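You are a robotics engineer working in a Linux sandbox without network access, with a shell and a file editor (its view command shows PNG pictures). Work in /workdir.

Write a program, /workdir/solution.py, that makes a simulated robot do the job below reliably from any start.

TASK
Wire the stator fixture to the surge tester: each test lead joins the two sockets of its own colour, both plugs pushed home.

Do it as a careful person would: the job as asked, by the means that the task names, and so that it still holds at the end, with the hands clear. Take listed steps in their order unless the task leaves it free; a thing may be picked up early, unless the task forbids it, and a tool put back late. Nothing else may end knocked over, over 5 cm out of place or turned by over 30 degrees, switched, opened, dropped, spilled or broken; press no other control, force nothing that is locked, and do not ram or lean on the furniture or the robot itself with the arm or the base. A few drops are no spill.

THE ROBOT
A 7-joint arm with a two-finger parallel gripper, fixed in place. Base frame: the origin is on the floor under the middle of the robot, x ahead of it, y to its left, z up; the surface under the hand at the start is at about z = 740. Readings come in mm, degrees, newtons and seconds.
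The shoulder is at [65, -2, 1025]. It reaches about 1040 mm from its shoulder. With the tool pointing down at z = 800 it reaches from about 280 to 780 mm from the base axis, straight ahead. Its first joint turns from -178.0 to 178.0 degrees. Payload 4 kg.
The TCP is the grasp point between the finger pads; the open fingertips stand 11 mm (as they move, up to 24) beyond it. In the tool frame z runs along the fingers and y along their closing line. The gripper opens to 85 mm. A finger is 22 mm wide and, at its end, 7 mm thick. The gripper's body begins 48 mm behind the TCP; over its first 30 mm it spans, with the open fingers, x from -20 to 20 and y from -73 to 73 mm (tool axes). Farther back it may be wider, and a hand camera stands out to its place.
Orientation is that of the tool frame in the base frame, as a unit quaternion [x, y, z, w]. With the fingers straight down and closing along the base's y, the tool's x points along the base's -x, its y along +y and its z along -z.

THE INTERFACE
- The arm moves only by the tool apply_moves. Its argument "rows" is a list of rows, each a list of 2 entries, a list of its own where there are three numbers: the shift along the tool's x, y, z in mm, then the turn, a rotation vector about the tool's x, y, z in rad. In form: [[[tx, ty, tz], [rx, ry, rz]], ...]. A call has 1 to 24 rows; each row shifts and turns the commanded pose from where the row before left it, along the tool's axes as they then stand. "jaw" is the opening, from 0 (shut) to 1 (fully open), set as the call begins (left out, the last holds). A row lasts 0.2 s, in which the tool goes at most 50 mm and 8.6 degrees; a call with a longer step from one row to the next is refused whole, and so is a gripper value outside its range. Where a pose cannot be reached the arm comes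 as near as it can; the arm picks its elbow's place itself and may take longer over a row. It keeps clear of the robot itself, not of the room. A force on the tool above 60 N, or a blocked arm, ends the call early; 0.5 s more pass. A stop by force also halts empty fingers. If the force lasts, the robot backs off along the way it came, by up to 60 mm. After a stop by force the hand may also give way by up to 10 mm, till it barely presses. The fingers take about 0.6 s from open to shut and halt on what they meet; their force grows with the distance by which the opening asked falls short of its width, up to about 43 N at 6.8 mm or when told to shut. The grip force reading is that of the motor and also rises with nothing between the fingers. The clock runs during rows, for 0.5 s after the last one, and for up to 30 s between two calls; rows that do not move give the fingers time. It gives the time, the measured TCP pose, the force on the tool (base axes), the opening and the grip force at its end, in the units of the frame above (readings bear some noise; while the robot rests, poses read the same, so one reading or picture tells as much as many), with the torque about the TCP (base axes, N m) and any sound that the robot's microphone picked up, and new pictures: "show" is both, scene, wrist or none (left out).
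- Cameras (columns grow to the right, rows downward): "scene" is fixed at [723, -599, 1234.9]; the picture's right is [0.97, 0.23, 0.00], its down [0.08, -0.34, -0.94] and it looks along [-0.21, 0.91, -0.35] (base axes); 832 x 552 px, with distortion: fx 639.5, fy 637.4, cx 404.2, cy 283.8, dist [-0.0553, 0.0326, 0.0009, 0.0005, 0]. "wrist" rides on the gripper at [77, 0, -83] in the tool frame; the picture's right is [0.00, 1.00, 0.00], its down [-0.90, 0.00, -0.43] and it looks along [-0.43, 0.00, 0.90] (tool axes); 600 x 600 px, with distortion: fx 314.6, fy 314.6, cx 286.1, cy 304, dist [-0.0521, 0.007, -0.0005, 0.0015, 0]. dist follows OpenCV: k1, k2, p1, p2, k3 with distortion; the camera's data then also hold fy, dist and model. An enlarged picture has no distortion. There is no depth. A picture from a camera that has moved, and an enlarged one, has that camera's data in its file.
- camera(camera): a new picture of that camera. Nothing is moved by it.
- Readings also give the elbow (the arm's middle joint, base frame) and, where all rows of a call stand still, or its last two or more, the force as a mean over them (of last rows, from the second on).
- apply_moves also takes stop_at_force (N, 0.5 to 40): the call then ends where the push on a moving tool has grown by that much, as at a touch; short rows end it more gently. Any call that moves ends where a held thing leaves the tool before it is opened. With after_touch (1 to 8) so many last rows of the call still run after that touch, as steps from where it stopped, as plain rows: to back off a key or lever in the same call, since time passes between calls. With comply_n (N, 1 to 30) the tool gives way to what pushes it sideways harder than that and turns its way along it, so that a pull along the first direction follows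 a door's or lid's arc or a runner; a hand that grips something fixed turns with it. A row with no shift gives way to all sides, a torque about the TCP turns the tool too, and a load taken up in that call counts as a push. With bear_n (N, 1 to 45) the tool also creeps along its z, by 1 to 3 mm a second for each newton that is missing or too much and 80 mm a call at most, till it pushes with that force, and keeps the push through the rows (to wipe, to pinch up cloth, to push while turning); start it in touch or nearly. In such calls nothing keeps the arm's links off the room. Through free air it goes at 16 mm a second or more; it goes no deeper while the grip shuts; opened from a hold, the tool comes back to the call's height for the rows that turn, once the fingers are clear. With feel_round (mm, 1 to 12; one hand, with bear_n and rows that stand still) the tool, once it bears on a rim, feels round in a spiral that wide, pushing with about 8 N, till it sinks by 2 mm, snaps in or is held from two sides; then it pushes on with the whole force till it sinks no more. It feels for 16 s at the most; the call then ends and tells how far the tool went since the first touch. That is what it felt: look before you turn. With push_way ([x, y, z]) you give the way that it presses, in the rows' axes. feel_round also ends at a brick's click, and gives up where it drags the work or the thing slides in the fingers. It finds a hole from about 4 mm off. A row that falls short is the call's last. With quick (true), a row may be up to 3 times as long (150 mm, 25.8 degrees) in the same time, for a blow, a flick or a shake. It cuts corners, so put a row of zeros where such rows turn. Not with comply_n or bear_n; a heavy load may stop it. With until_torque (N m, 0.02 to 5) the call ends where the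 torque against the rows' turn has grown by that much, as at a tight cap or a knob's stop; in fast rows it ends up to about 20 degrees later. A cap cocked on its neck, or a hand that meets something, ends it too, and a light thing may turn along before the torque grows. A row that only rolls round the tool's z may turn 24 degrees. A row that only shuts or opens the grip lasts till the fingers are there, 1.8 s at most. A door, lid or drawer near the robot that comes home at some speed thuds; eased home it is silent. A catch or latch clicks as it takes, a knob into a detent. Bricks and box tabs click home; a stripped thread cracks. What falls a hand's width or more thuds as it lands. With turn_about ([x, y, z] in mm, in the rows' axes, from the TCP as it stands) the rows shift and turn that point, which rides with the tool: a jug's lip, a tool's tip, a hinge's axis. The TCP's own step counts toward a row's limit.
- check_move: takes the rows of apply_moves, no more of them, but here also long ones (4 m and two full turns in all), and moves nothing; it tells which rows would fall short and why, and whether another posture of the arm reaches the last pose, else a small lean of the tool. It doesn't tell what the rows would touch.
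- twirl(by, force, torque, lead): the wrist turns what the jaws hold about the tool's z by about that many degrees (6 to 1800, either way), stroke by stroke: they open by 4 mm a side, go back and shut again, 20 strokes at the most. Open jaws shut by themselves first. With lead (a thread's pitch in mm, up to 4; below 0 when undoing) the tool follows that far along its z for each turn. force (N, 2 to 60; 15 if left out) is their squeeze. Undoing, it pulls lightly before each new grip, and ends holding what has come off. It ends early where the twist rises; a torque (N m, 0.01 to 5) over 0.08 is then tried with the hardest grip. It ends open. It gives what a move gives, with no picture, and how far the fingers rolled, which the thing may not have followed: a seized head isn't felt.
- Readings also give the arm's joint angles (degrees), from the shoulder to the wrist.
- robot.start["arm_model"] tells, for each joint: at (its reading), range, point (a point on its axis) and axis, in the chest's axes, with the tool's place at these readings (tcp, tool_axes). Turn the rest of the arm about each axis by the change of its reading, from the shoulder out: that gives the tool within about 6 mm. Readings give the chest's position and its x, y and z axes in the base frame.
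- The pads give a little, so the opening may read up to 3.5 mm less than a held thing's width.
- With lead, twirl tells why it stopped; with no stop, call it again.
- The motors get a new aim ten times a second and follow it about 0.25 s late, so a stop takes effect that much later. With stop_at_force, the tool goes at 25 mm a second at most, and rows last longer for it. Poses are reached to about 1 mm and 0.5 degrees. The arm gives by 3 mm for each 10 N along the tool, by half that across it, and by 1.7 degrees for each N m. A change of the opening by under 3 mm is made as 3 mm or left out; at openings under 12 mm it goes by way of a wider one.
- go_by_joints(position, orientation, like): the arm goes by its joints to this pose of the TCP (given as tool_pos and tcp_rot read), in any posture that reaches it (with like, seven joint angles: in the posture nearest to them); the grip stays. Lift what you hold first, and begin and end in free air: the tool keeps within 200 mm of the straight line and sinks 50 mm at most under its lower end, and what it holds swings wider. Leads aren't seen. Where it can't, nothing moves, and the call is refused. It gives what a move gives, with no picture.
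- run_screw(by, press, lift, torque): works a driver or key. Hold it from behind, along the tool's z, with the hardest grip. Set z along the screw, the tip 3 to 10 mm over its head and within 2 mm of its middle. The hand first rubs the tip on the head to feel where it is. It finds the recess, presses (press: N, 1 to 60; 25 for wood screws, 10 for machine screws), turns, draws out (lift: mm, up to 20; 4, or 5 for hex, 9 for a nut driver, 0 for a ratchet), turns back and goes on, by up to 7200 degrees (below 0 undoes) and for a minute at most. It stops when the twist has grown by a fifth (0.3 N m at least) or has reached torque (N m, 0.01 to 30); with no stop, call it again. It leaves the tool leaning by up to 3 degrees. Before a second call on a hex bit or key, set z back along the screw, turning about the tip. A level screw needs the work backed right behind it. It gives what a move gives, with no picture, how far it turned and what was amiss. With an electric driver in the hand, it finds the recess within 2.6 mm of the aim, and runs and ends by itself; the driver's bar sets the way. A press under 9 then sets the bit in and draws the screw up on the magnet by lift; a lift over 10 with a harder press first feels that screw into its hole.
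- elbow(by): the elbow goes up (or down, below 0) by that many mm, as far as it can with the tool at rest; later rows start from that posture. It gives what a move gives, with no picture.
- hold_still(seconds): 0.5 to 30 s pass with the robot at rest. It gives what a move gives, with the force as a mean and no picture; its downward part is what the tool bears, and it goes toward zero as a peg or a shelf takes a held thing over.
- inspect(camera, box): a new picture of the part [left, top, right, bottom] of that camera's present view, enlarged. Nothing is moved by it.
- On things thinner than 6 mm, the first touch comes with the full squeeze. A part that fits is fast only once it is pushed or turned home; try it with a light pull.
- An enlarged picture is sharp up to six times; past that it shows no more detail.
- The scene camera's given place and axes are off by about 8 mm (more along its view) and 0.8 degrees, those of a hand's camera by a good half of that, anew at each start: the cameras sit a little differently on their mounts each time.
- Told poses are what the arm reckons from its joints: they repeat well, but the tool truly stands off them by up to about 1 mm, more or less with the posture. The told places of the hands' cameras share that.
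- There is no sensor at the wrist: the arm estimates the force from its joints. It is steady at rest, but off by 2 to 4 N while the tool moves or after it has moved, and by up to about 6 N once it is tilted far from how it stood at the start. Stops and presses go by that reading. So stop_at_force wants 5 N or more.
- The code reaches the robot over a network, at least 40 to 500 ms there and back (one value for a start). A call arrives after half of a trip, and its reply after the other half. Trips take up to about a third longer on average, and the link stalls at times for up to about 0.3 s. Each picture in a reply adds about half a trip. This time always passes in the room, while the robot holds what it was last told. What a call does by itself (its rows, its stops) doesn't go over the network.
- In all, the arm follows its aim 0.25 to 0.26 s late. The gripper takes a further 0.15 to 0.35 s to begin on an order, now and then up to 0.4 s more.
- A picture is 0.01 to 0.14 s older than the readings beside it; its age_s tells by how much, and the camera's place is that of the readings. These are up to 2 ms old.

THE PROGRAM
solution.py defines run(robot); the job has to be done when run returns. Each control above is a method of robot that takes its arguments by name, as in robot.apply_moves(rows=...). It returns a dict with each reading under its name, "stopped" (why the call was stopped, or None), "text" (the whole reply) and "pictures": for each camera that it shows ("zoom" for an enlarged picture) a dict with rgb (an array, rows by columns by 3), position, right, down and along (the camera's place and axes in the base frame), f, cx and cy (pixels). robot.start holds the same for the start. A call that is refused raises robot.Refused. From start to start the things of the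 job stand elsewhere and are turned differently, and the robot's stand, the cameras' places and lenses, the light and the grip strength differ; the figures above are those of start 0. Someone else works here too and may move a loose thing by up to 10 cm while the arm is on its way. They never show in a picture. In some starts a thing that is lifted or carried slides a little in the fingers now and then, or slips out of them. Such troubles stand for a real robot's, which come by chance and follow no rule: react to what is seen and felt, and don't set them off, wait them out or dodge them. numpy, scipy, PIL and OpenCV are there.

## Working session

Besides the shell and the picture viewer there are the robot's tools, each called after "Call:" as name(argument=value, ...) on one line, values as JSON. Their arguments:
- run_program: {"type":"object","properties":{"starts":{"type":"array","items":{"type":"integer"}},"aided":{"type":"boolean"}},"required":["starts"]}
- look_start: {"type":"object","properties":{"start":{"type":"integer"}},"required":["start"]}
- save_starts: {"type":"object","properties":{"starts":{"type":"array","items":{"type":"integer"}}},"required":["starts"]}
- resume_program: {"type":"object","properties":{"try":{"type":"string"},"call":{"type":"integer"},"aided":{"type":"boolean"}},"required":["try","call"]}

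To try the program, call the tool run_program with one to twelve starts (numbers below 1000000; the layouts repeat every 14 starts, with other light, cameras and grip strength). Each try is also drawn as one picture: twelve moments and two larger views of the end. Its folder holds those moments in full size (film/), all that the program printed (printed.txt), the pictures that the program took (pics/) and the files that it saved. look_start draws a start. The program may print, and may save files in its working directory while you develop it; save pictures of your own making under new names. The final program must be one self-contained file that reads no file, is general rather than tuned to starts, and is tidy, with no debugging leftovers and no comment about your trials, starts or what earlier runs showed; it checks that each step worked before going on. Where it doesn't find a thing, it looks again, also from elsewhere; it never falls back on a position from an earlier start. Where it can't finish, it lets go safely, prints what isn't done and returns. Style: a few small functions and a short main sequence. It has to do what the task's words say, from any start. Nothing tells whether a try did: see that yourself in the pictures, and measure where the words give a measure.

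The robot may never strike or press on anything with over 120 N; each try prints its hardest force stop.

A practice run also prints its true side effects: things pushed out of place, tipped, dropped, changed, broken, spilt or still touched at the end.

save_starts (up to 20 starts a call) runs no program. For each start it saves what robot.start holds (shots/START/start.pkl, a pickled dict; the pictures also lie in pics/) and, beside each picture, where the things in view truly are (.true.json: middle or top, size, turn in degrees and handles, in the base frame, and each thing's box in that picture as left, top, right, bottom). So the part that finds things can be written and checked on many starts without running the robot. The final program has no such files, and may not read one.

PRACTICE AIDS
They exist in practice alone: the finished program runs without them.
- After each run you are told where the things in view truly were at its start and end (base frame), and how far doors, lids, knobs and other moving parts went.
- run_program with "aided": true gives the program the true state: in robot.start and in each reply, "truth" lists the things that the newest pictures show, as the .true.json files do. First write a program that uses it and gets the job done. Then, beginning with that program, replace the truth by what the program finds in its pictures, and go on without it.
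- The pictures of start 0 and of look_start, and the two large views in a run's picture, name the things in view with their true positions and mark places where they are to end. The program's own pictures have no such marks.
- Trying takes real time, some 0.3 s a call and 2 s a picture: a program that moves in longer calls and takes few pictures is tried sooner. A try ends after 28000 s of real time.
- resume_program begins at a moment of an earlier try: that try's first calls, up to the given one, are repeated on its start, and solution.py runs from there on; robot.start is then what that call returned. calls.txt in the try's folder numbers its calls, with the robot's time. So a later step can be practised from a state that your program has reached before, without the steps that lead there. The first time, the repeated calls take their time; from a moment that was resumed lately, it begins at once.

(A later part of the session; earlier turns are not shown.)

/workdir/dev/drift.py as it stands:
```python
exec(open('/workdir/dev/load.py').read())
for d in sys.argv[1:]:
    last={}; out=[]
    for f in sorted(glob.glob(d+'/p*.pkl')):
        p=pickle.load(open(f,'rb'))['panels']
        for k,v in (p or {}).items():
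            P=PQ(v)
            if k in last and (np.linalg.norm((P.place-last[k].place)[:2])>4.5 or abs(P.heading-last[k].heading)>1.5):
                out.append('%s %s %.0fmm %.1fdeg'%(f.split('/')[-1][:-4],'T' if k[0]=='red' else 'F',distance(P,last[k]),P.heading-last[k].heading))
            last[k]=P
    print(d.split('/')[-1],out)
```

Call:
run_program(starts=[70005,70019,70033,70011,70025,70020,70023,70014,70018,70021,70022,70027])

```text
start 70005: the program ran to its end; ended at 664 s after 457 calls; force stops 0; side effects: none; picture: runs/035_start70005/film.png
truly, at the start (base frame, mm): blue test lead middle [405.0, 59.0, 743.0]; blue test plug middle [485.0, 147.0, 746.0], turned -57.0 degrees; blue test plug middle [517.0, 96.0, 746.0], turned -57.0 degrees; green test lead middle [342.0, -92.0, 743.0]; green test plug middle [435.0, -19.0, 746.0], turned -66.0 degrees; green test plug middle [459.0, -74.0, 746.0], turned -66.0 degrees; red test lead middle [328.0, -187.0, 743.0]; red test plug middle [430.0, -127.0, 746.0], turned -74.0 degrees; red test plug middle [446.0, -185.0, 746.0], turned -74.0 degrees; black test lead middle [253.0, -285.0, 742.0]; black test plug middle [370.0, -270.0, 746.0], turned -97.0 degrees; black test plug middle [363.0, -329.0, 746.0], turned -97.0 degrees; yellow test lead middle [422.0, -563.0, 743.0]; yellow test plug middle [540.0, -567.0, 746.0], turned -107.0 degrees; yellow test plug middle [523.0, -624.0, 746.0], turned -107.0 degrees
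truly, at the end (base frame, mm): blue test lead middle [439.0, -209.0, 771.0]; blue test plug middle [509.0, -303.0, 788.0], turned -88.0 degrees; blue test plug middle [544.0, -134.0, 788.0], turned -89.0 degrees; green test lead middle [446.0, -303.0, 776.0]; green test plug middle [515.0, -411.0, 788.0], turned -88.0 degrees; green test plug middle [545.0, -206.0, 788.0], turned -89.0 degrees; red test lead middle [470.0, -199.0, 773.0]; red test plug middle [512.0, -339.0, 788.0], turned -88.0 degrees; red test plug middle [544.0, -62.0, 788.0], turned -89.0 degrees; black test lead middle [449.0, -307.0, 765.0]; black test plug middle [544.0, -170.0, 788.0], turned -89.0 degrees; black test plug middle [517.0, -447.0, 788.0], turned -88.0 degrees; yellow test lead middle [454.0, -235.0, 774.0]; yellow test plug middle [513.0, -375.0, 788.0], turned -88.0 degrees; yellow test plug middle [543.0, -98.0, 788.0], turned -89.0 degrees; stator fixture middle [635.0, -369.0, 781.0], turned -87.0 degrees
END done 10 sim 663.9 real 1312

start 70019: the program ran to its end; ended at 764 s after 480 calls; force stops 0; side effects: none; picture: runs/035_start70019/film.png
truly, at the start (base frame, mm): blue test lead middle [405.0, 59.0, 743.0]; blue test plug middle [485.0, 147.0, 746.0], turned -57.0 degrees; blue test plug middle [517.0, 96.0, 746.0], turned -57.0 degrees; green test lead middle [342.0, -92.0, 743.0]; green test plug middle [435.0, -19.0, 746.0], turned -66.0 degrees; green test plug middle [459.0, -74.0, 746.0], turned -66.0 degrees; red test lead middle [328.0, -187.0, 743.0]; red test plug middle [430.0, -127.0, 746.0], turned -74.0 degrees; red test plug middle [446.0, -185.0, 746.0], turned -74.0 degrees; black test lead middle [253.0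, -285.0, 742.0]; black test plug middle [370.0, -270.0, 746.0], turned -97.0 degrees; black test plug middle [363.0, -329.0, 746.0], turned -97.0 degrees; yellow test lead middle [422.0, -563.0, 743.0]; yellow test plug middle [540.0, -567.0, 746.0], turned -107.0 degrees; yellow test plug middle [523.0, -624.0, 746.0], turned -107.0 degrees; surge tester middle [615.0, -133.0, 815.0], turned -90.0 degrees
truly, at the end (base frame, mm): blue test lead middle [438.0, -210.0, 772.0]; blue test plug middle [510.0, -303.0, 788.0], turned -87.0 degrees; blue test plug middle [544.0, -133.0, 788.0], turned -90.0 degrees; green test lead middle [444.0, -302.0, 778.0]; green test plug middle [514.0, -411.0, 788.0], turned -88.0 degrees; green test plug middle [544.0, -205.0, 788.0], turned -89.0 degrees; red test lead middle [449.0, -198.0, 763.0]; red test plug middle [543.0, -62.0, 788.0], turned -89.0 degrees; red test plug middle [510.0, -339.0, 788.0], turned -88.0 degrees; black test lead middle [449.0, -306.0, 767.0]; black test plug middle [544.0, -169.0, 788.0], turned -89.0 degrees; black test plug middle [517.0, -447.0, 788.0], turned -88.0 degrees; yellow test lead middle [454.0, -235.0, 776.0]; yellow test plug middle [514.0, -375.0, 788.0], turned -88.0 degrees; yellow test plug middle [544.0, -97.0, 788.0], turned -90.0 degrees; stator fixture middle [634.0, -369.0, 781.0], turned -87.0 degrees
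END done 10 sim 763.1 real 1456

start 70033: the program ran to its end; ended at 761 s after 456 calls; force stops 0; side effects: none; picture: runs/035_start70033/film.png
truly, at the start (base frame, mm): blue test lead middle [405.0, 59.0, 743.0]; blue test plug middle [485.0, 147.0, 746.0], turned -57.0 degrees; blue test plug middle [517.0, 96.0, 746.0], turned -57.0 degrees; green test lead middle [342.0, -92.0, 743.0]; green test plug middle [435.0, -19.0, 746.0], turned -66.0 degrees; green test plug middle [459.0, -73.0, 746.0], turned -66.0 degrees; red test lead middle [328.0, -187.0, 743.0]; red test plug middle [430.0, -127.0, 746.0], turned -74.0 degrees; red test plug middle [446.0, -185.0, 746.0], turned -74.0 degrees; black test lead middle [253.0, -285.0, 742.0]; black test plug middle [371.0, -270.0, 746.0], turned -97.0 degrees; black test plug middle [363.0, -329.0, 746.0], turned -97.0 degrees; yellow test lead middle [422.0, -563.0, 743.0]; yellow test plug middle [540.0, -567.0, 746.0], turned -107.0 degrees; yellow test plug middle [523.0, -624.0, 746.0], turned -107.0 degrees
truly, at the end (base frame, mm): blue test lead middle [439.0, -210.0, 771.0]; blue test plug middle [510.0, -303.0, 788.0], turned -88.0 degrees; blue test plug middle [544.0, -133.0, 788.0], turned -90.0 degrees; green test lead middle [445.0, -303.0, 775.0]; green test plug middle [515.0, -411.0, 788.0], turned -88.0 degrees; green test plug middle [544.0, -205.0, 788.0], turned -90.0 degrees; red test lead middle [470.0, -198.0, 774.0]; red test plug middle [512.0, -339.0, 788.0], turned -88.0 degrees; red test plug middle [544.0, -61.0, 788.0], turned -89.0 degrees; black test lead middle [450.0, -306.0, 765.0]; black test plug middle [544.0, -169.0, 788.0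], turned -89.0 degrees; black test plug middle [517.0, -447.0, 788.0], turned -87.0 degrees; yellow test lead middle [454.0, -236.0, 774.0]; yellow test plug middle [514.0, -375.0, 788.0], turned -88.0 degrees; yellow test plug middle [544.0, -97.0, 788.0], turned -90.0 degrees; stator fixture middle [635.0, -369.0, 781.0], turned -87.0 degrees
END done 10 sim 759.4 real 1494

start 70011: the program ran to its end; ended at 832 s after 572 calls; force stops 0; side effects: none; picture: runs/035_start70011/film.png
truly, at the start (base frame, mm): blue test lead middle [421.0, 35.0, 743.0]; blue test plug middle [532.0, 74.0, 746.0], turned -86.0 degrees; blue test plug middle [537.0, 14.0, 746.0], turned -86.0 degrees; green test lead middle [330.0, -27.0, 743.0]; green test plug middle [447.0, -40.0, 746.0], turned -111.0 degrees; green test plug middle [426.0, -96.0, 746.0], turned -111.0 degrees; red test lead middle [391.0, -250.0, 743.0]; red test plug middle [487.0, -180.0, 746.0], turned -69.0 degrees; red test plug middle [509.0, -236.0, 746.0], turned -69.0 degrees; black test lead middle [325.0, -343.0, 743.0]; black test plug middle [429.0, -287.0, 746.0], turned -77.0 degrees; black test plug middle [443.0, -345.0, 746.0], turned -77.0 degrees; yellow test lead middle [236.0, -501.0, 740.0]; yellow test plug middle [352.0, -478.0, 746.0], turned -93.0 degrees; yellow test plug middle [349.0, -537.0, 746.0], turned -93.0 degrees; surge tester middle [615.0, -133.0, 815.0], turned -90.0 degrees
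truly, at the end (base frame, mm): blue test lead middle [493.0, -223.0, 770.0]; blue test plug middle [609.0, -298.0, 788.0], turned -110.0 degrees; blue test plug middle [544.0, -133.0, 788.0], turned -90.0 degrees; green test lead middle [478.0, -301.0, 765.0]; green test plug middle [573.0, -399.0, 788.0], turned -110.0 degrees; green test plug middle [544.0, -205.0, 788.0], turned -90.0 degrees; red test lead middle [496.0, -193.0, 771.0]; red test plug middle [596.0, -331.0, 788.0], turned -110.0 degrees; red test plug middle [544.0, -61.0, 788.0], turned -90.0 degrees; black test lead middle [463.0, -296.0, 765.0]; black test plug middle [543.0, -169.0, 788.0], turned -90.0 degrees; black test plug middle [561.0, -433.0, 788.0], turned -110.0 degrees; yellow test lead middle [482.0, -229.0, 778.0]; yellow test plug middle [585.0, -366.0, 788.0], turned -110.0 degrees; yellow test plug middle [544.0, -97.0, 788.0], turned -90.0 degrees; surge tester middle [615.0, -133.0, 815.0], turned -90.0 degrees
Trying again: the move was cut short.
Trying again: the move was cut short.
END done 10 sim 831.2 real 1642

start 70025: the program ran to its end; ended at 721 s after 471 calls; force stops 0; side effects: none; picture: runs/035_start70025/film.png
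truly, at the start (base frame, mm): blue test lead middle [421.0, 35.0, 743.0]; blue test plug middle [532.0, 74.0, 746.0], turned -86.0 degrees; blue test plug middle [537.0, 14.0, 746.0], turned -86.0 degrees; green test lead middle [330.0, -27.0, 743.0]; green test plug middle [447.0, -40.0, 746.0], turned -111.0 degrees; green test plug middle [426.0, -96.0, 746.0], turned -111.0 degrees; red test lead middle [391.0, -250.0, 743.0]; red test plug middle [487.0, -180.0, 746.0], turned -69.0 degrees; red test plug middle [509.0, -236.0, 746.0], turned -69.0 degrees; black test lead middle [325.0, -343.0, 743.0]; black test plug middle [429.0, -287.0, 746.0], turned -77.0 degrees; black test plug middle [443.0, -345.0, 746.0], turned -77.0 degrees; yellow test lead middle [236.0, -501.0, 740.0]; yellow test plug middle [352.0, -478.0, 746.0], turned -93.0 degrees; yellow test plug middle [349.0, -537.0, 746.0], turned -93.0 degrees; surge tester middle [615.0, -133.0, 815.0], turned -90.0 degrees
truly, at the end (base frame, mm): blue test lead middle [490.0, -222.0, 772.0]; blue test plug middle [608.0, -297.0, 788.0], turned -110.0 degrees; blue test plug middle [544.0, -133.0, 788.0], turned -90.0 degrees; green test lead middle [478.0, -301.0, 766.0]; green test plug middle [573.0, -399.0, 788.0], turned -110.0 degrees; green test plug middle [544.0, -205.0, 788.0], turned -89.0 degrees; red test lead middle [487.0, -196.0, 764.0]; red test plug middle [544.0, -61.0, 788.0], turned -90.0 degrees; red test plug middle [597.0, -331.0, 788.0], turned -110.0 degrees; black test lead middle [464.0, -296.0, 765.0]; black test plug middle [544.0, -169.0, 788.0], turned -90.0 degrees; black test plug middle [561.0, -433.0, 788.0], turned -110.0 degrees; yellow test lead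 middle [481.0, -229.0, 778.0]; yellow test plug middle [585.0, -366.0, 788.0], turned -110.0 degrees; yellow test plug middle [544.0, -97.0, 788.0], turned -89.0 degrees; surge tester middle [615.0, -133.0, 815.0], turned -90.0 degrees
END done 10 sim 719.8 real 1369

start 70020: the program ran to its end; ended at 917 s after 674 calls; force stops 0; side effects: none; picture: runs/035_start70020/film.png
truly, at the start (base frame, mm): blue test lead middle [161.0, 407.0, 741.0]; blue test plug middle [208.0, 514.0, 746.0], turned -39.0 degrees; blue test plug middle [256.0, 478.0, 747.0], turned -40.0 degrees; green test lead middle [244.0, 468.0, 751.0]; green test plug middle [316.0, 563.0, 746.0], turned -73.0 degrees; green test plug middle [334.0, 506.0, 746.0], turned -73.0 degrees; red test lead middle [325.0, 384.0, 743.0]; red test plug middle [388.0, 483.0, 746.0], turned -47.0 degrees; red test plug middle [429.0, 439.0, 746.0], turned -47.0 degrees; black test lead middle [416.0, 218.0, 743.0]; black test plug middle [452.0, 331.0, 746.0], turned -32.0 degrees; black test plug middle [503.0, 299.0, 746.0], turned -32.0 degrees; yellow test lead middle [583.0, 19.0, 743.0]; yellow test plug middle [605.0, 136.0, 746.0], turned -25.0 degrees; yellow test plug middle [659.0, 110.0, 746.0], turned -25.0 degrees
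truly, at the end (base frame, mm): blue test lead middle [440.0, 406.0, 769.0]; blue test plug middle [445.0, 538.0, 788.0], turned -43.0 degrees; blue test plug middle [541.0, 401.0, 788.0], turned -47.0 degrees; green test lead middle [498.0, 361.0, 775.0]; green test plug middle [615.0, 323.0, 788.0], turned -47.0 degrees; green test plug middle [497.0, 488.0, 788.0], turned -44.0 degrees; red test lead middle [422.0, 430.0, 760.0]; red test plug middle [394.0, 588.0, 788.0], turned -44.0 degrees; red test plug middle [565.0, 375.0, 788.0], turned -47.0 degrees; black test lead middle [493.0, 348.0, 765.0]; black test plug middle [471.0, 513.0, 788.0], turned -43.0 degrees; black test plug middle [639.0, 296.0, 788.0], turned -47.0 degrees; yellow test lead middle [447.0, 404.0, 783.0]; yellow test plug middle [590.0, 349.0, 788.0], turned -47.0 degrees; yellow test plug middle [419.0, 563.0, 788.0], turned -44.0 degrees; surge tester middle [495.0, 590.0, 815.0], turned -44.0 degrees
Trying again: the move was cut short.
Trying again: the plug does not lie as it was seen.
Trying again: the fingers do not hold the barrel.
Trying again: the fingers do not hold the barrel.
Trying again: the plug does not lie as it was seen.
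END done 10 sim 916.2 real 1851

start 70023: the program ran to its end; ended at 780 s after 518 calls; force stops 0; side effects: none; picture: runs/035_start70023/film.png
truly, at the start (base frame, mm): blue test lead middle [387.0, 186.0, 743.0]; blue test plug middle [501.0, 216.0, 746.0], turned -90.0 degrees; blue test plug middle [501.0, 156.0, 746.0], turned -90.0 degrees; green test lead middle [373.0, -34.0, 743.0]; green test plug middle [470.0, 32.0, 746.0], turned -70.0 degrees; green test plug middle [490.0, -24.0, 746.0], turned -70.0 degrees; red test lead middle [328.0, -58.0, 744.0]; red test plug middle [444.0, -73.0, 747.0], turned -112.0 degrees; red test plug middle [420.0, -135.0, 746.0], turned -115.0 degrees; black test lead middle [368.0, -354.0, 743.0]; black test plug middle [486.0, -357.0, 746.0], turned -107.0 degrees; black test plug middle [469.0, -415.0, 746.0], turned -107.0 degrees; yellow test lead middle [356.0, -463.0, 743.0]; yellow test plug middle [471.0, -489.0, 746.0], turned -118.0 degrees; yellow test plug middle [444.0, -542.0, 746.0], turned -118.0 degrees
truly, at the end (base frame, mm): blue test lead middle [468.0, -174.0, 779.0]; blue test plug middle [577.0, -257.0, 788.0], turned -100.0 degrees; blue test plug middle [544.0, -83.0, 788.0], turned -90.0 degrees; green test lead middle [477.0, -259.0, 778.0]; green test plug middle [544.0, -155.0, 788.0], turned -90.0 degrees; green test plug middle [559.0, -364.0, 788.0], turned 80.0 degrees; red test lead middle [475.0, -152.0, 768.0]; red test plug middle [543.0, -11.0, 788.0], turned -89.0 degrees; red test plug middle [571.0, -293.0, 788.0], turned -100.0 degrees; black test lead middle [475.0, -256.0, 769.0]; black test plug middle [554.0, -399.0, 788.0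], turned -100.0 degrees; black test plug middle [544.0, -119.0, 788.0], turned -89.0 degrees; yellow test lead middle [478.0, -187.0, 785.0]; yellow test plug middle [565.0, -328.0, 788.0], turned -100.0 degrees; yellow test plug middle [543.0, -47.0, 788.0], turned -89.0 degrees; stator fixture middle [685.0, -348.0, 781.0], turned -99.0 degrees
END done 10 sim 779.7 real 1507

start 70014: the program ran to its end; ended at 745 s after 522 calls; force stops 0; side effects: none; picture: runs/035_start70014/film.png
truly, at the start (base frame, mm): blue test lead middle [242.0, 443.0, 744.0]; blue test plug middle [260.0, 560.0, 746.0], turned -23.0 degrees; blue test plug middle [315.0, 536.0, 746.0], turned -23.0 degrees; green test lead middle [259.0, 373.0, 744.0]; green test plug middle [354.0, 443.0, 747.0], turned -68.0 degrees; green test plug middle [376.0, 388.0, 746.0], turned -68.0 degrees; red test lead middle [381.0, 233.0, 743.0]; red test plug middle [421.0, 344.0, 746.0], turned -34.0 degrees; red test plug middle [470.0, 310.0, 746.0], turned -34.0 degrees; black test lead middle [530.0, 119.0, 743.0]; black test plug middle [598.0, 215.0, 746.0], turned -50.0 degrees; black test plug middle [637.0, 169.0, 746.0], turned -50.0 degrees; yellow test lead middle [736.0, 99.0, 743.0]; yellow test plug middle [845.0, 145.0, 746.0], turned -82.0 degrees; yellow test plug middle [853.0, 86.0, 746.0], turned -82.0 degrees; surge tester middle [529.0, 482.0, 815.0], turned -45.0 degrees
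truly, at the end (base frame, mm): blue test lead middle [510.0, 316.0, 772.0]; blue test plug middle [623.0, 330.0, 788.0], turned 138.0 degrees; blue test plug middle [479.0, 432.0, 788.0], turned 135.0 degrees; green test lead middle [564.0, 258.0, 775.0]; green test plug middle [704.0, 259.0, 788.0], turned -42.0 degrees; green test plug middle [529.0, 380.0, 788.0], turned -44.0 degrees; red test lead middle [488.0, 336.0, 765.0]; red test plug middle [427.0, 482.0, 788.0], turned -44.0 degrees; red test plug middle [650.0, 306.0, 788.0], turned -42.0 degrees; black test lead middle [569.0, 262.0, 765.0]; black test plug middle [504.0, 406.0, 788.0], turned -44.0 degrees; black test plug middle [732.0, 236.0, 788.0], turned -42.0 degrees; yellow test lead middle [517.0, 314.0, 777.0]; yellow test plug middle [678.0, 283.0, 788.0], turned -42.0 degrees; yellow test plug middle [453.0, 457.0, 788.0], turned -45.0 degrees; surge tester middle [529.0, 482.0, 815.0], turned -45.0 degrees
END done 10 sim 744.3 real 1653

start 70018: the program ran to its end; ended at 757 s after 540 calls; force stops 0; side effects: none; picture: runs/035_start70018/film.png
truly, at the start (base frame, mm): blue test lead middle [135.0, 632.0, 743.0]; blue test plug middle [241.0, 684.0, 746.0], turned -79.0 degrees; blue test plug middle [253.0, 625.0, 746.0], turned -79.0 degrees; green test lead middle [228.0, 335.0, 743.0]; green test plug middle [235.0, 454.0, 746.0], turned -18.0 degrees; green test plug middle [292.0, 435.0, 746.0], turned -18.0 degrees; red test lead middle [323.0, 277.0, 743.0]; red test plug middle [380.0, 379.0, 746.0], turned -43.0 degrees; red test plug middle [425.0, 338.0, 746.0], turned -43.0 degrees; black test lead middle [376.0, 207.0, 743.0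]; black test plug middle [468.0, 282.0, 746.0], turned -67.0 degrees; black test plug middle [492.0, 227.0, 746.0], turned -67.0 degrees; yellow test lead middle [662.0, 54.0, 743.0]; yellow test plug middle [653.0, 172.0, 746.0], turned -11.0 degrees; yellow test plug middle [712.0, 161.0, 746.0], turned -11.0 degrees
truly, at the end (base frame, mm): blue test lead middle [360.0, 344.0, 776.0]; blue test plug middle [482.0, 353.0, 788.0], turned -47.0 degrees; blue test plug middle [372.0, 467.0, 788.0], turned -45.0 degrees; green test lead middle [430.0, 289.0, 767.0]; green test plug middle [557.0, 276.0, 788.0], turned -46.0 degrees; green test plug middle [424.0, 416.0, 788.0], turned -44.0 degrees; red test lead middle [354.0, 363.0, 764.0]; red test plug middle [322.0, 518.0, 788.0], turned -45.0 degrees; red test plug middle [507.0, 327.0, 788.0], turned -46.0 degrees; black test lead middle [428.0, 285.0, 765.0]; black test plug middle [398.0, 441.0, 788.0], turned -45.0 degrees; black test plug middle [582.0, 249.0, 788.0], turned -46.0 degrees; yellow test lead middle [384.0, 341.0, 778.0]; yellow test plug middle [532.0, 301.0, 788.0], turned -46.0 degrees; yellow test plug middle [347.0, 493.0, 788.0], turned -44.0 degrees; surge tester middle [423.0, 518.0, 815.0], turned -45.0 degrees
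END done 10 sim 756.9 real 1499

start 70021: the program ran to its end; ended at 612 s after 456 calls; force stops 0; side effects: none; picture: runs/035_start70021/film.png
truly, at the start (base frame, mm): blue test lead middle [286.0, 517.0, 743.0]; blue test plug middle [329.0, 627.0, 746.0], turned -36.0 degrees; blue test plug middle [377.0, 592.0, 746.0], turned -36.0 degrees; green test lead middle [282.0, 386.0, 743.0]; green test plug middle [339.0, 490.0, 746.0], turned -44.0 degrees; green test plug middle [383.0, 448.0, 746.0], turned -44.0 degrees; red test lead middle [422.0, 218.0, 743.0]; red test plug middle [470.0, 325.0, 746.0], turned -39.0 degrees; red test plug middle [517.0, 288.0, 746.0], turned -39.0 degrees; black test lead middle [521.0, 41.0, 743.0]; black test plug middle [595.0, 133.0, 746.0], turned -53.0 degrees; black test plug middle [631.0, 85.0, 746.0], turned -53.0 degrees; yellow test lead middle [646.0, -12.0, 743.0]; yellow test plug middle [730.0, 71.0, 746.0], turned -60.0 degrees; yellow test plug middle [760.0, 19.0, 746.0], turned -60.0 degrees
truly, at the end (base frame, mm): blue test lead middle [503.0, 272.0, 775.0]; blue test plug middle [631.0, 267.0, 788.0], turned -55.0 degrees; blue test plug middle [514.0, 397.0, 788.0], turned -45.0 degrees; green test lead middle [566.0, 211.0, 771.0]; green test plug middle [695.0, 180.0, 788.0], turned -54.0 degrees; green test plug middle [565.0, 346.0, 788.0], turned -45.0 degrees; red test lead middle [496.0, 289.0, 764.0]; red test plug middle [463.0, 447.0, 788.0], turned -44.0 degrees; red test plug middle [652.0, 238.0, 788.0], turned -54.0 degrees; black test lead middle [564.0, 208.0, 765.0]; black test plug middle [539.0, 371.0, 788.0], turned -45.0 degrees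; black test plug middle [715.0, 150.0, 788.0], turned -54.0 degrees; yellow test lead middle [525.0, 266.0, 776.0]; yellow test plug middle [673.0, 209.0, 788.0], turned -54.0 degrees; yellow test plug middle [489.0, 422.0, 788.0], turned -44.0 degrees; stator fixture middle [772.0, 280.0, 781.0], turned -54.0 degrees
END done 10 sim 611.7 real 1205

start 70022: the program ran to its end; ended at 923 s after 531 calls; force stops 0; side effects: none; picture: runs/035_start70022/film.png
truly, at the start (base frame, mm): blue test lead middle [212.0, 641.0, 743.0]; blue test plug middle [298.0, 722.0, 746.0], turned -62.0 degrees; blue test plug middle [327.0, 669.0, 746.0], turned -62.0 degrees; green test lead middle [269.0, 400.0, 743.0]; green test plug middle [339.0, 496.0, 746.0], turned -51.0 degrees; green test plug middle [377.0, 449.0, 746.0], turned -51.0 degrees; red test lead middle [360.0, 364.0, 743.0]; red test plug middle [448.0, 443.0, 746.0], turned -63.0 degrees; red test plug middle [475.0, 389.0, 746.0], turned -63.0 degrees; black test lead middle [524.0, 126.0, 743.0]; black test plug middle [528.0, 244.0, 746.0], turned -17.0 degrees; black test plug middle [586.0, 227.0, 746.0], turned -17.0 degrees; yellow test lead middle [685.0, 154.0, 743.0]; yellow test plug middle [793.0, 203.0, 746.0], turned -80.0 degrees; yellow test plug middle [803.0, 143.0, 746.0], turned -80.0 degrees
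truly, at the end (base frame, mm): blue test lead middle [470.0, 394.0, 777.0]; blue test plug middle [599.0, 419.0, 788.0], turned -64.0 degrees; blue test plug middle [481.0, 503.0, 788.0], turned -44.0 degrees; green test lead middle [525.0, 349.0, 770.0]; green test plug middle [533.0, 453.0, 788.0], turned -44.0 degrees; green test plug middle [647.0, 322.0, 788.0], turned -64.0 degrees; red test lead middle [457.0, 404.0, 763.0]; red test plug middle [429.0, 553.0, 788.0], turned -43.0 degrees; red test plug middle [615.0, 387.0, 788.0], turned -64.0 degrees; black test lead middle [512.0, 326.0, 767.0]; black test plug middle [662.0, 290.0, 788.0], turned -64.0 degrees; black test plug middle [507.0, 478.0, 788.0], turned -44.0 degrees; yellow test lead middle [482.0, 380.0, 772.0]; yellow test plug middle [630.0, 354.0, 788.0], turned -64.0 degrees; yellow test plug middle [455.0, 527.0, 788.0], turned -43.0 degrees; stator fixture middle [740.0, 408.0, 781.0], turned -64.0 degrees
END done 10 sim 921.3 real 1753

start 70027: the program ran to its end; ended at 751 s after 535 calls; force stops 0; side effects: none; picture: runs/035_start70027/film.png
truly, at the start (base frame, mm): blue test lead middle [122.0, 511.0, 743.0]; blue test plug middle [193.0, 606.0, 746.0], turned -52.0 degrees; blue test plug middle [230.0, 558.0, 746.0], turned -52.0 degrees; green test lead middle [176.0, 385.0, 743.0]; green test plug middle [239.0, 485.0, 746.0], turned -47.0 degrees; green test plug middle [280.0, 441.0, 746.0], turned -47.0 degrees; red test lead middle [235.0, 251.0, 743.0]; red test plug middle [304.0, 352.0, 746.0], turned -48.0 degrees; red test plug middle [340.0, 298.0, 746.0], turned -49.0 degrees; black test lead middle [367.0, 223.0, 743.0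]; black test plug middle [428.0, 326.0, 746.0], turned -40.0 degrees; black test plug middle [467.0, 284.0, 746.0], turned -46.0 degrees; yellow test lead middle [624.0, 172.0, 743.0]; yellow test plug middle [730.0, 224.0, 746.0], turned -78.0 degrees; yellow test plug middle [742.0, 165.0, 746.0], turned -78.0 degrees
truly, at the end (base frame, mm): blue test lead middle [401.0, 365.0, 780.0]; blue test plug middle [533.0, 393.0, 788.0], turned -48.0 degrees; blue test plug middle [373.0, 467.0, 788.0], turned -45.0 degrees; green test lead middle [470.0, 310.0, 774.0]; green test plug middle [424.0, 416.0, 788.0], turned -45.0 degrees; green test plug middle [605.0, 314.0, 788.0], turned 131.0 degrees; red test lead middle [385.0, 378.0, 771.0]; red test plug middle [322.0, 518.0, 788.0], turned -44.0 degrees; red test plug middle [556.0, 366.0, 788.0], turned -48.0 degrees; black test lead middle [461.0, 303.0, 764.0]; black test plug middle [398.0, 442.0, 788.0], turned -45.0 degrees; black test plug middle [630.0, 287.0, 788.0], turned -48.0 degrees; yellow test lead middle [419.0, 368.0, 788.0]; yellow test plug middle [347.0, 493.0, 788.0], turned -45.0 degrees; yellow test plug middle [581.0, 340.0, 788.0], turned -49.0 degrees; stator fixture middle [671.0, 421.0, 781.0], turned -48.0 degrees
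END done 10 sim 751.0 real 1599
```

```bash
cd /workdir && cat dev/build.sh && dev/build.sh clean && python -m py_compile solution.py && wc -l solution.py && grep -n "open(\|truth\|pickle\|imwrite\|np.save\|debug\|hook" solution.py | head -20; ls runs | tail -15
```

```text
#!/bin/bash
# build.sh [clean | extra.py]
cd /workdir
cat src/*.py > solution.py
[ "$1" = clean ] && exit
echo "TRACE = [n for n in 'survey look_over choose pick carry line_up slide tow put_down unplug lay_out_again spot_beside measure_hold'.split() if n in globals()]" >> solution.py
cat dev/hooks.py >> solution.py
[ -n "$1" ] && cat $1 >> solution.py
python -m py_compile solution.py
1049 solution.py
034_start70006
034_start70008
034_start70009
035_start70005
035_start70011
035_start70014
035_start70018
035_start70019
035_start70020
035_start70021
035_start70022
035_start70023
035_start70025
035_start70027
035_start70033
```

```bash
cd /workdir && python dev/drift.py runs/035_start* 2>&1 | tail -20; for d in runs/035_start*; do echo $d $(grep -c 'held thing left' $d/printed.txt) $(grep -c STOP $d/printed.txt); done
```

```text
035_start70005 []
035_start70011 []
035_start70014 []
035_start70018 []
035_start70019 []
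035_start70020 ['p099_read_panel T 5mm -0.3deg', 'p101_read_panel T 6mm 0.4deg']
035_start70021 []
035_start70022 ['p011_pick T 5mm -0.2deg']
035_start70023 []
035_start70025 []
035_start70027 []
035_start70033 []
runs/035_start70005 0 0
runs/035_start70011 0 0
runs/035_start70014 0 0
runs/035_start70018 0 0
runs/035_start70019 0 0
runs/035_start70020 0 0
runs/035_start70021 0 0
runs/035_start70022 0 0
runs/035_start70023 0 0
runs/035_start70025 0 0
runs/035_start70027 0 0
runs/035_start70033 0 0
```

```bash
cd /workdir && sed -n 1,400p solution.py
```

```text
"""Wires the stator fixture to the surge tester with five colour-coded test leads."""
from collections import Counter
from contextlib import contextmanager, suppress
from itertools import permutations, product

import cv2
import numpy as np
from scipy.ndimage import gaussian_filter1d, map_coordinates, minimum_filter
from scipy.optimize import least_squares
from scipy.spatial import ConvexHull, QhullError
from scipy.spatial.transform import Rotation

COLOURS = ('red', 'green', 'black', 'blue', 'yellow')
# log(red / green) + i log(blue / green), taken against the bench top
HUES = {'red': 0.95 - 0.14j, 'green': -0.46 - 0.58j, 'black': 0.1 - 0.07j, 'blue': -0.23 + 0.38j,
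        'yellow': 0.28 - 0.95j, 'brass': 0.2 - 0.4j}
BENCH_Z = 740.0
SOCKET_HEIGHT, SOCKET_PITCH, DISC_RADIUS = 48.0, 36.0, 11.0
PLUG_RADIUS, BARREL_LENGTH, PIN_LENGTH = 6.5, 30.0, 14.0
SUNK = 2.0  # how far a barrel that is home goes in past the socket's disc
CELL = 2.0  # the grain of top views


# ---------------------------------------------------------------- geometry (mm, degrees)

class Pose:
    """A rigid placement; a * b is b given in the axes of a."""

    def __init__(self, place, turn):
        self.place, self.turn = np.array(place, float), turn

    def __mul__(self, other):
        return Pose(self.apply(other.place), self.turn * other.turn)

    def inv(self):
        return Pose(-self.turn.inv().apply(self.place), self.turn.inv())

    def apply(self, points):
        return points @ self.turn.as_matrix().T + self.place

    def shifted(self, by):
        return Pose(self.place + by, self.turn)

    @property
    def heading(self):
        x, y, _ = self.turn.apply([1, 0, 0])
        return np.degrees(np.arctan2(y, x))


def pose(x=0, y=0, z=0, roll=0, pitch=0, yaw=0):
    return Pose([x, y, z], Rotation.from_euler('xyz', [roll, pitch, yaw], degrees=True))


def tool_pose(reply):
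    return Pose(reply['tool_pos'], Rotation.from_quat(reply['tcp_rot']))


def ring(x, radius, count=24):
    """A circle round the x axis."""
    angles = np.linspace(0, 2 * np.pi, count, endpoint=False)
    return np.c_[np.full(count, x), radius * np.cos(angles), radius * np.sin(angles)]


def patch(aheads, lefts):
    """A level grid of points."""
    return np.array([(x, y, 0.0) for x in aheads for y in lefts])


def between(start, goal, part):
    change = start.inv() * goal
    return start * Pose(change.place * part, Rotation.from_rotvec(change.turn.as_rotvec() * part))


def along(goals, count):
    """The poses on straight moves from goal to goal, count to a move."""
    return [goals[0]] + [between(a, b, (i + 1) / count) for a, b in zip(goals, goals[1:]) for i in range(count)]


def distance(a, b):
    return np.linalg.norm(a.place - b.place)


def wrap(angle):
    return (angle + 180) % 360 - 180


# ---------------------------------------------------------------- pictures

class View:
    """A picture with the model of its camera; colours are judged against the bench top's."""

    def __init__(self, picture, correction=pose(), bench=None):
        axes = np.array([picture[key] for key in ('right', 'down', 'along')])
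        self.camera = correction * Pose(picture['position'], Rotation.from_matrix(axes.T))
        self.focal = np.array([picture['f'], picture.get('fy', picture['f'])])
        self.centre = np.array([picture['cx'], picture['cy']])
        self.distortion = picture.get('dist', np.zeros(5))
        self.picture, self.finger_row, self.likenesses = picture, np.inf, {}
        self.level = np.log(cv2.GaussianBlur(np.asarray(picture['rgb'], np.float32), (0, 0), 0.7) + 8)
        upper = self.level[:len(self.level) // 2:4, ::4].reshape(-1, 3)
        self.bench = np.median(upper[upper[:, 2] >= np.median(upper[:, 2])], axis=0) if bench is None else bench

    def likeness(self, colour):
        """An image that is 1 on this colour and 0 on the bench and on other colours."""
        if colour not in self.likenesses:
            self.likenesses[colour] = self.judge(colour)
        return self.likenesses[colour]

    def judge(self, colour):
        red, green, blue = np.moveaxis(self.level - self.bench, -1, 0)
        hue = (red - green) + 1j * (blue - green)
        if colour == 'bench':
            return np.clip(2 - 10 * np.abs(hue), 0, 1) * np.clip(4 + (red + green + blue) * 2, 0, 1)
        if colour == 'black':
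            darkness = np.clip(-(red + green + blue) / 1.5 - 0.3, 0, 1)
            unlike_shadow = np.clip(cv2.GaussianBlur(red - green, (0, 0), 1) / HUES[colour].real, 0, 1)
            return darkness * unlike_shadow * np.clip(2 - 5 * np.abs(hue - HUES[colour]), 0, 1)
        ratio = hue / HUES[colour]
        return np.clip(ratio.real - np.abs(ratio.imag), 0, 1)

    def project(self, points):
        x, y, z = np.moveaxis(self.camera.inv().apply(points), -1, 0)
        x, y = np.clip([x, y] / np.maximum(z, 1e-3), -1.6, 1.6)
        k1, k2, p1, p2, k3 = self.distortion
        r2 = x * x + y * y
        gain = 1 + r2 * (k1 + r2 * (k2 + r2 * k3)) + 2 * (p1 * y + p2 * x)
        return np.stack([x * gain + p2 * r2, y * gain + p1 * r2], -1) * self.focal + self.centre

    def share(self, colour, points):
        """The share of these points that show a colour."""
        return np.mean(sample(self.likeness(colour), self.project(points)) > 0.5)

    def shows(self, point):
        column, row = self.project(point)
        return 40 < column < self.level.shape[1] - 40 and 40 < row < self.finger_row - 25


def sample(image, pixels, outside=0.0):
    return map_coordinates(image, [pixels[..., 1], pixels[..., 0]], order=1, cval=outside)


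def outline(view, placed, body, count=48):
    """Points of a convex body that lie on its outline, and the outline's normals in the picture."""
    pixels = view.project(placed.apply(body))
    loop = ConvexHull(pixels).vertices
    loop = np.r_[loop, loop[0]]
    sides = np.diff(pixels[loop], axis=0)
    lengths = np.linalg.norm(sides, axis=1)
    at = np.interp((np.arange(count) + 0.5) / count * lengths.sum(), np.r_[0, np.cumsum(lengths)], range(len(loop)))
    side, part = at.astype(int), at[:, None] % 1
    points = body[loop[side]] * (1 - part) + body[loop[side + 1]] * part
    return points, sides[side, ::-1] * [1, -1] / lengths[side, None]


def covers(view, placed, body, pixels):
    """Which pixels lie inside the outline of a convex body."""
    sides = ConvexHull(view.project(placed.apply(body))).equations
    return (pixels @ sides[:, :2].T + sides[:, 2] < 0).all(1)


def find_edges(view, placed, body, image, reach):
    """Where the image falls off within reach (mm) of the body's outline: points, normals, pixels, steps."""
    points, normals = outline(view, placed, body)
    scale = view.focal[0] / np.linalg.norm(placed.place + placed.turn.apply(body.mean(0)) - view.camera.place)
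    offsets = np.arange(-reach * scale - 2, reach * scale + 2, 0.25)
    lines = view.project(placed.apply(points))[:, None] + normals[:, None] * offsets[:, None]
    fall = -10 * np.nan_to_num(gaussian_filter1d(sample(image, lines, np.nan), 4, order=1, mode='nearest'))
    best = (fall * np.exp(-0.5 * (offsets / offsets[0]) ** 2)).argmax(1)
    each = np.arange(len(points))
    return points, normals / (0.3 + scale * reach / 4), lines[each, best], fall[each, best]


def fit(view, parts, guess, spread, reaches=(4, 2, 1, 0.6)):
    """Lays the outlines of parts, as (body, image that is high on it), on the picture.

    spread is the doubt in the guess along and about its own axes. Gives the pose and, for each
    part, the share of its outline that was found.
    """
    change = np.zeros(6)
    for reach in reaches:
        found = [find_edges(view, guess * pose(*change), body, image, reach) for body, image in parts]
        points, normals, pixels, steps = map(np.concatenate, zip(*found))
        weights = np.clip(steps / 0.2 - 0.5, 0, 1)

        def misses(values):
            return ((view.project((guess * pose(*values)).apply(points)) - pixels) * normals).sum(1)

        def costs(values):
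            miss = misses(values)
            return np.r_[weights * miss / np.sqrt(1 + miss ** 2), values / spread]

        change = least_squares(costs, change, x_scale=spread, max_nfev=20).x
    met = (weights > 0.3) & (np.abs(misses(change)) < 3)
    return guess * pose(*change), met.reshape(len(parts), -1).mean(1)


def top_view(view, images, centre, half):
    """The images as seen from above on the level plane through centre: the cells' places and values."""
    steps = np.arange(-half, half, CELL)
    cells = centre + np.stack(np.meshgrid(steps, steps, [0], indexing='ij'), -1)[:, :, 0]
    pixels = view.project(cells)
    pixels[pixels[..., 1] > view.finger_row] = -1
    return cells, np.stack([sample(image, pixels) for image in images], -1)


def probe(values, seeds, headings, offsets):
    """The values at offsets (ahead + i left) from seed cells, as [seed, heading, offset, image]."""
    turned = np.exp(1j * np.radians(headings))[:, None] * np.array(offsets) / CELL
    rows, columns = (np.clip(seeds[:, k, None, None] + np.rint(part).astype(int), 0, len(values) - 1)
                     for k, part in enumerate((turned.real, turned.imag)))
    return values[rows, columns]


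def peaks(scores, places, least, apart):
    """Indices of the best scores, no two of them closer than apart."""
    kept = []
    for i in np.argsort(-scores):
        if scores[i] > least and all(np.linalg.norm(places[i] - places[k]) > apart for k in kept):
            kept.append(i)
    return kept


# ---------------------------------------------------------------- the things
# A panel's x axis points into it at the middle socket; a plug's runs from the barrel's front along the pin.

SOCKET_Y = SOCKET_PITCH * np.arange(2, -3, -1)
BARREL = np.vstack([ring(0, 5), ring(-1.7, PLUG_RADIUS), ring(-28.6, PLUG_RADIUS), ring(-BARREL_LENGTH, 5.3)])
BOOT = np.vstack([ring(-BARREL_LENGTH, 3.55), ring(-38.9, 3.55), ring(-40, 2.6)])
DISC, HOLE = ring(0, DISC_RADIUS, 48), ring(0, 2.45, 48)
MIDDLE = np.array([-BARREL_LENGTH / 2, 0, 0])
PAD = np.array([(side * (6 + 5 * np.cos(a)), y, z) for side in (-1, 1) for y in (0, 1.4)
                for a, z in [(0, -26.3)] + [(a, 6 + 5 * np.sin(a)) for a in np.linspace(0, np.pi / 2, 7)]])


def mount_error(views, gap):
    """How the hand camera is off, from the open finger pads in views given in the tool's axes."""
    view, dark = views[0], -np.max([each.level.mean(2) for each in views], axis=0)
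    pads = [(PAD + [0, gap / 2, 0]) * [1, side, 1] for side in (-1, 1)]
    points, normals = map(np.concatenate, zip(*(outline(view, pose(), pad, 32) for pad in pads)))
    shifts = np.mgrid[-18:19, -18:19, -18:19].reshape(3, -1).T
    pixels = view.project(points + shifts[:, None])
    contrast = np.clip(sample(dark, pixels - 2 * normals) - sample(dark, pixels + 2 * normals), 0, 0.5).mean(1)
    seen, shares = fit(view, [(pad, dark) for pad in pads], pose(*shifts[contrast.argmax()]),
                       np.array([5, 5, 5, 0.3, 0.3, 0.3]), (2, 1, 0.6))
    return seen.inv() if shares.mean() > 0.5 else None


def fit_panel(view, guess, colours, reaches=(6, 3, 1.5, 0.8)):
    """The panel's pose from the outlines of its discs, and the share of each that agrees."""
    discs = [(DISC + [0, y, 0], view.likeness(colour)) for y, colour in zip(SOCKET_Y, colours)]
    return fit(view, discs, guess, np.array([10, 10, 1, 0.01, 0.01, 5]), reaches)


def find_panels(view, centre, half):
    """Rows of five sockets, one of each colour, as (colours from left to right, pose, shares that agree)."""
    cells, values = top_view(view, [view.likeness(colour) for colour in COLOURS], centre, half)
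    values = cv2.GaussianBlur(values, (0, 0), 1.2)
    reds = np.argwhere(values[::2, ::2, 0] > 0.4)[:1500] * 2
    headings = np.arange(-180, 180, 3)
    sight = cells[tuple(reds.T)] - view.camera.place
    facing = np.cos(np.radians(headings) - np.arctan2(sight[:, 1:2], sight[:, :1])) > 0.2
    rows = []
    for red_y in SOCKET_Y:
        across = SOCKET_Y - red_y
        discs = sum(probe(values, reds, headings, 1j * (across + side)) for side in (-6, 6)) / 2
        gaps = probe(values, reds, headings, 1j * (across[1:] + SOCKET_PITCH / 2)).max(3).mean(2)
        scores = (discs.max(2).mean(2) + discs.max(2).min(2) - gaps) * facing
        for i in peaks(scores.max(1), cells[tuple(reds.T)], 0.6, 30)[:2]:
            best = scores[i].argmax()
            order = max(permutations(range(5)), key=lambda each: discs[i, best, range(5), each].sum())
            colours = tuple(COLOURS[k] for k in order)
            guess = pose(*cells[tuple(reds[i])], yaw=headings[best]) * pose(y=-red_y)
            rows.append((colours, *fit_panel(view, guess, colours)))
    return rows


def fit_plug(view, colour, guess, spread, reaches=(4, 2, 1)):
    """A plug's pose from the outlines of its barrel and boot, and the share of each that agrees."""
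    return fit(view, [(part, view.likeness(colour)) for part in (BARREL, BOOT)], guess, np.array(spread), reaches)


def find_plugs(view, colour, centre, half):
    """Poses of the plugs of a colour that lie on the bench, the clearest first."""
    cells, values = top_view(view, [view.likeness(each) for each in (colour, 'brass', 'bench')], centre, half)
    own, brass, bench = np.ascontiguousarray(np.moveaxis(values, -1, 0))
    seeds = np.argwhere((cv2.blur(own, (5, 5)) > 0.6) & (cv2.blur(bench, (25, 25)) > 0.35))
    headings = np.arange(-180, 180, 6)

    def mean(image, aheads, lefts):
        return probe(image, seeds, headings, patch(aheads, lefts) @ [1, 1j, 0]).mean(2)

    scores = (mean(own, (-12, -6, 0, 6, 12), (-4, 0, 4)) - mean(own, (-10, 0, 10), (-12, 12))
              + 0.3 * mean(own, (-20, -26, -32), (0,)) - 0.3 * mean(own, (-24, -32), (-8, 8))
              + 0.3 * mean(brass, (20, 23, 26), (0,)) - 0.6 * mean(own, (22, 34), (-5, 5)))
    plugs, marks = [], []
    for i in peaks(scores.max(1), cells[tuple(seeds.T)], 0.8, 12)[:6]:
        guess = pose(*cells[tuple(seeds[i])], yaw=headings[scores[i].argmax()]) * pose(*-MIDDLE)
        placed, shares = fit_plug(view, colour, guess, [4, 4, 0.3, 0.01, 0.5, 8])
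        plugs.append(placed)
        marks.append(scores[i].max() + shares[0])
    return [plugs[i] for i in peaks(np.array(marks), [plug.apply(1.5 * MIDDLE) for plug in plugs], 1.5, 14)]


def clutter(view, colour, plug, rear, front):
    """The area of a stretch along a plug that shows other leads on it, or any lead where the fingers go."""
    lefts = np.arange(-17, 18)
    pixels = view.project(plug.apply(patch(range(rear, front), lefts))).reshape(-1, len(lefts), 2)
    seen = {each: minimum_filter(sample(view.likeness(each), pixels), 3) > 0.5 for each in COLOURS}
    lanes = {each: (abs(lefts) > 9) | (each != colour) & ((abs(lefts) < 6) | (each != 'black')) for each in COLOURS}
    return sum(seen[each][:, lanes[each]].sum() for each in COLOURS)


def find_cable(view, colour, centre, half):
    """Poses on the stretches of a colour's cable that have room for the fingers on both sides."""
    cells, values = top_view(view, [view.likeness(each) for each in (colour, 'bench')], centre, half)
    own, bench = np.ascontiguousarray(np.moveaxis(values, -1, 0))
    seeds, headings = np.argwhere(own > 0.6), np.arange(0, 180, 10)
    beside = patch(range(-12, 13, 4), (-17, -14, -11, 11, 14, 17)) @ [1, 1j, 0]
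    scores = (probe(own, seeds, headings, np.arange(-12, 13, 3)).mean(2)
              + 3 * (probe(bench, seeds, headings, beside) > 0.3).mean(2))
    places = cells[tuple(seeds.T)]
    return [pose(*places[i], yaw=headings[scores[i].argmax()]) for i in peaks(scores.max(1), places, 3.5, 6)]


def stand_out(view, colour, socket):
    """How far a plug in this socket is short of home, by the shape of its rear end; None without a plug."""
    if view.share(colour, socket.apply(patch(range(-28, -15), range(-5, 6)))) < 0.4:
        return None
    pixels = view.project(socket.apply(patch(np.arange(-60, -16, 0.5), np.r_[-8.5:-2:0.5, 2.5:9:0.5])))
    outs = np.arange(-2, PIN_LENGTH, 0.5)
    plugs = [socket * pose(x=SUNK - out) for out in outs]
    shapes = [covers(view, plug, BARREL, pixels) | covers(view, plug, BOOT, pixels) for plug in plugs]
    agreement = np.corrcoef(sample(view.likeness(colour), pixels), shapes)[0, 1:]
    return outs[agreement.argmax()] if agreement.max() > 0.3 else None


# ---------------------------------------------------------------- the arm

# The tool on a plug: leaning forward, with the camera behind; the steeper grip reaches nearer to the robot.
GRIP, STEEP_GRIP = (pose(-15, 0, -1, pitch=180 - tilt) * pose(z=-24) for tilt in (25, 15))
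SWINGS = np.radians(np.r_[-80:0:10, 10:90:10])
MAST = np.array([-60.0, 170.0])  # the post on the robot's stand, which the elbow has to miss


class Setback(Exception):
    """A step did not work out; the plug is to be tried afresh."""


def rows_between(start, goal, step):
    change = start.inv() * goal
    turn = change.turn.as_rotvec()
    count = int(max(1, np.ceil(np.linalg.norm(change.place) / step), np.ceil(np.linalg.norm(turn) / 0.14)))
    return [[Rotation.from_rotvec(-turn * i / count).apply(change.place / count).tolist(), (turn / count).tolist()]
            for i in range(count)]


class Arm:
    """The robot's controls, its latest readings and a model of its joints."""

    def __init__(self, robot):
        self.robot, self.reply, self.mount, self.free_force = robot, robot.start, pose(), np.zeros(3)
        self.troubles = (Setback, robot.Refused, QhullError)
        model = robot.start['arm_model']
        points = np.array(model['point'] + [model['tcp']]) + robot.start['chest position']
        self.shoulder = np.r_[points[0, :2], points[1, 2]]
        self.links = np.linalg.norm(np.diff(points[1::2], axis=0), axis=1)
        self.limits = np.array(model['range'])

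    @property
    def tool(self):
        return tool_pose(self.reply)

    @property
    def force(self):
        return np.array(self.reply['contact_force'])

    def heard(self, sound):
        return sound in str(self.reply.get('heard'))

    def move(self, *goals, step=45, gap=None, **options):
        """Goes straight from goal to goal; tells whether it got through without a stop."""
        rows = sum((rows_between(a, b, step) for a, b in zip((self.tool,) + goals, goals)), [])
        if gap is not None:
            options['jaw'] = gap / 85
        for first in range(0, len(rows), 24):
            self.reply = self.robot.apply_moves(rows=rows[first:first + 24], **options)
            if self.reply['stopped']:
                return False
        return True

    def reach(self, *goals, **options):
        if not self.move(*goals, **options) or distance(self.tool, goals[-1]) > 8:
            raise Setback('the move was cut short')

    def settle(self, goal, within):
        for _ in range(3):
            miss = goal.inv() * self.tool
            if np.linalg.norm(miss.place) < within and miss.turn.magnitude() < within / 50:
                break
            self.reach(goal)
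```

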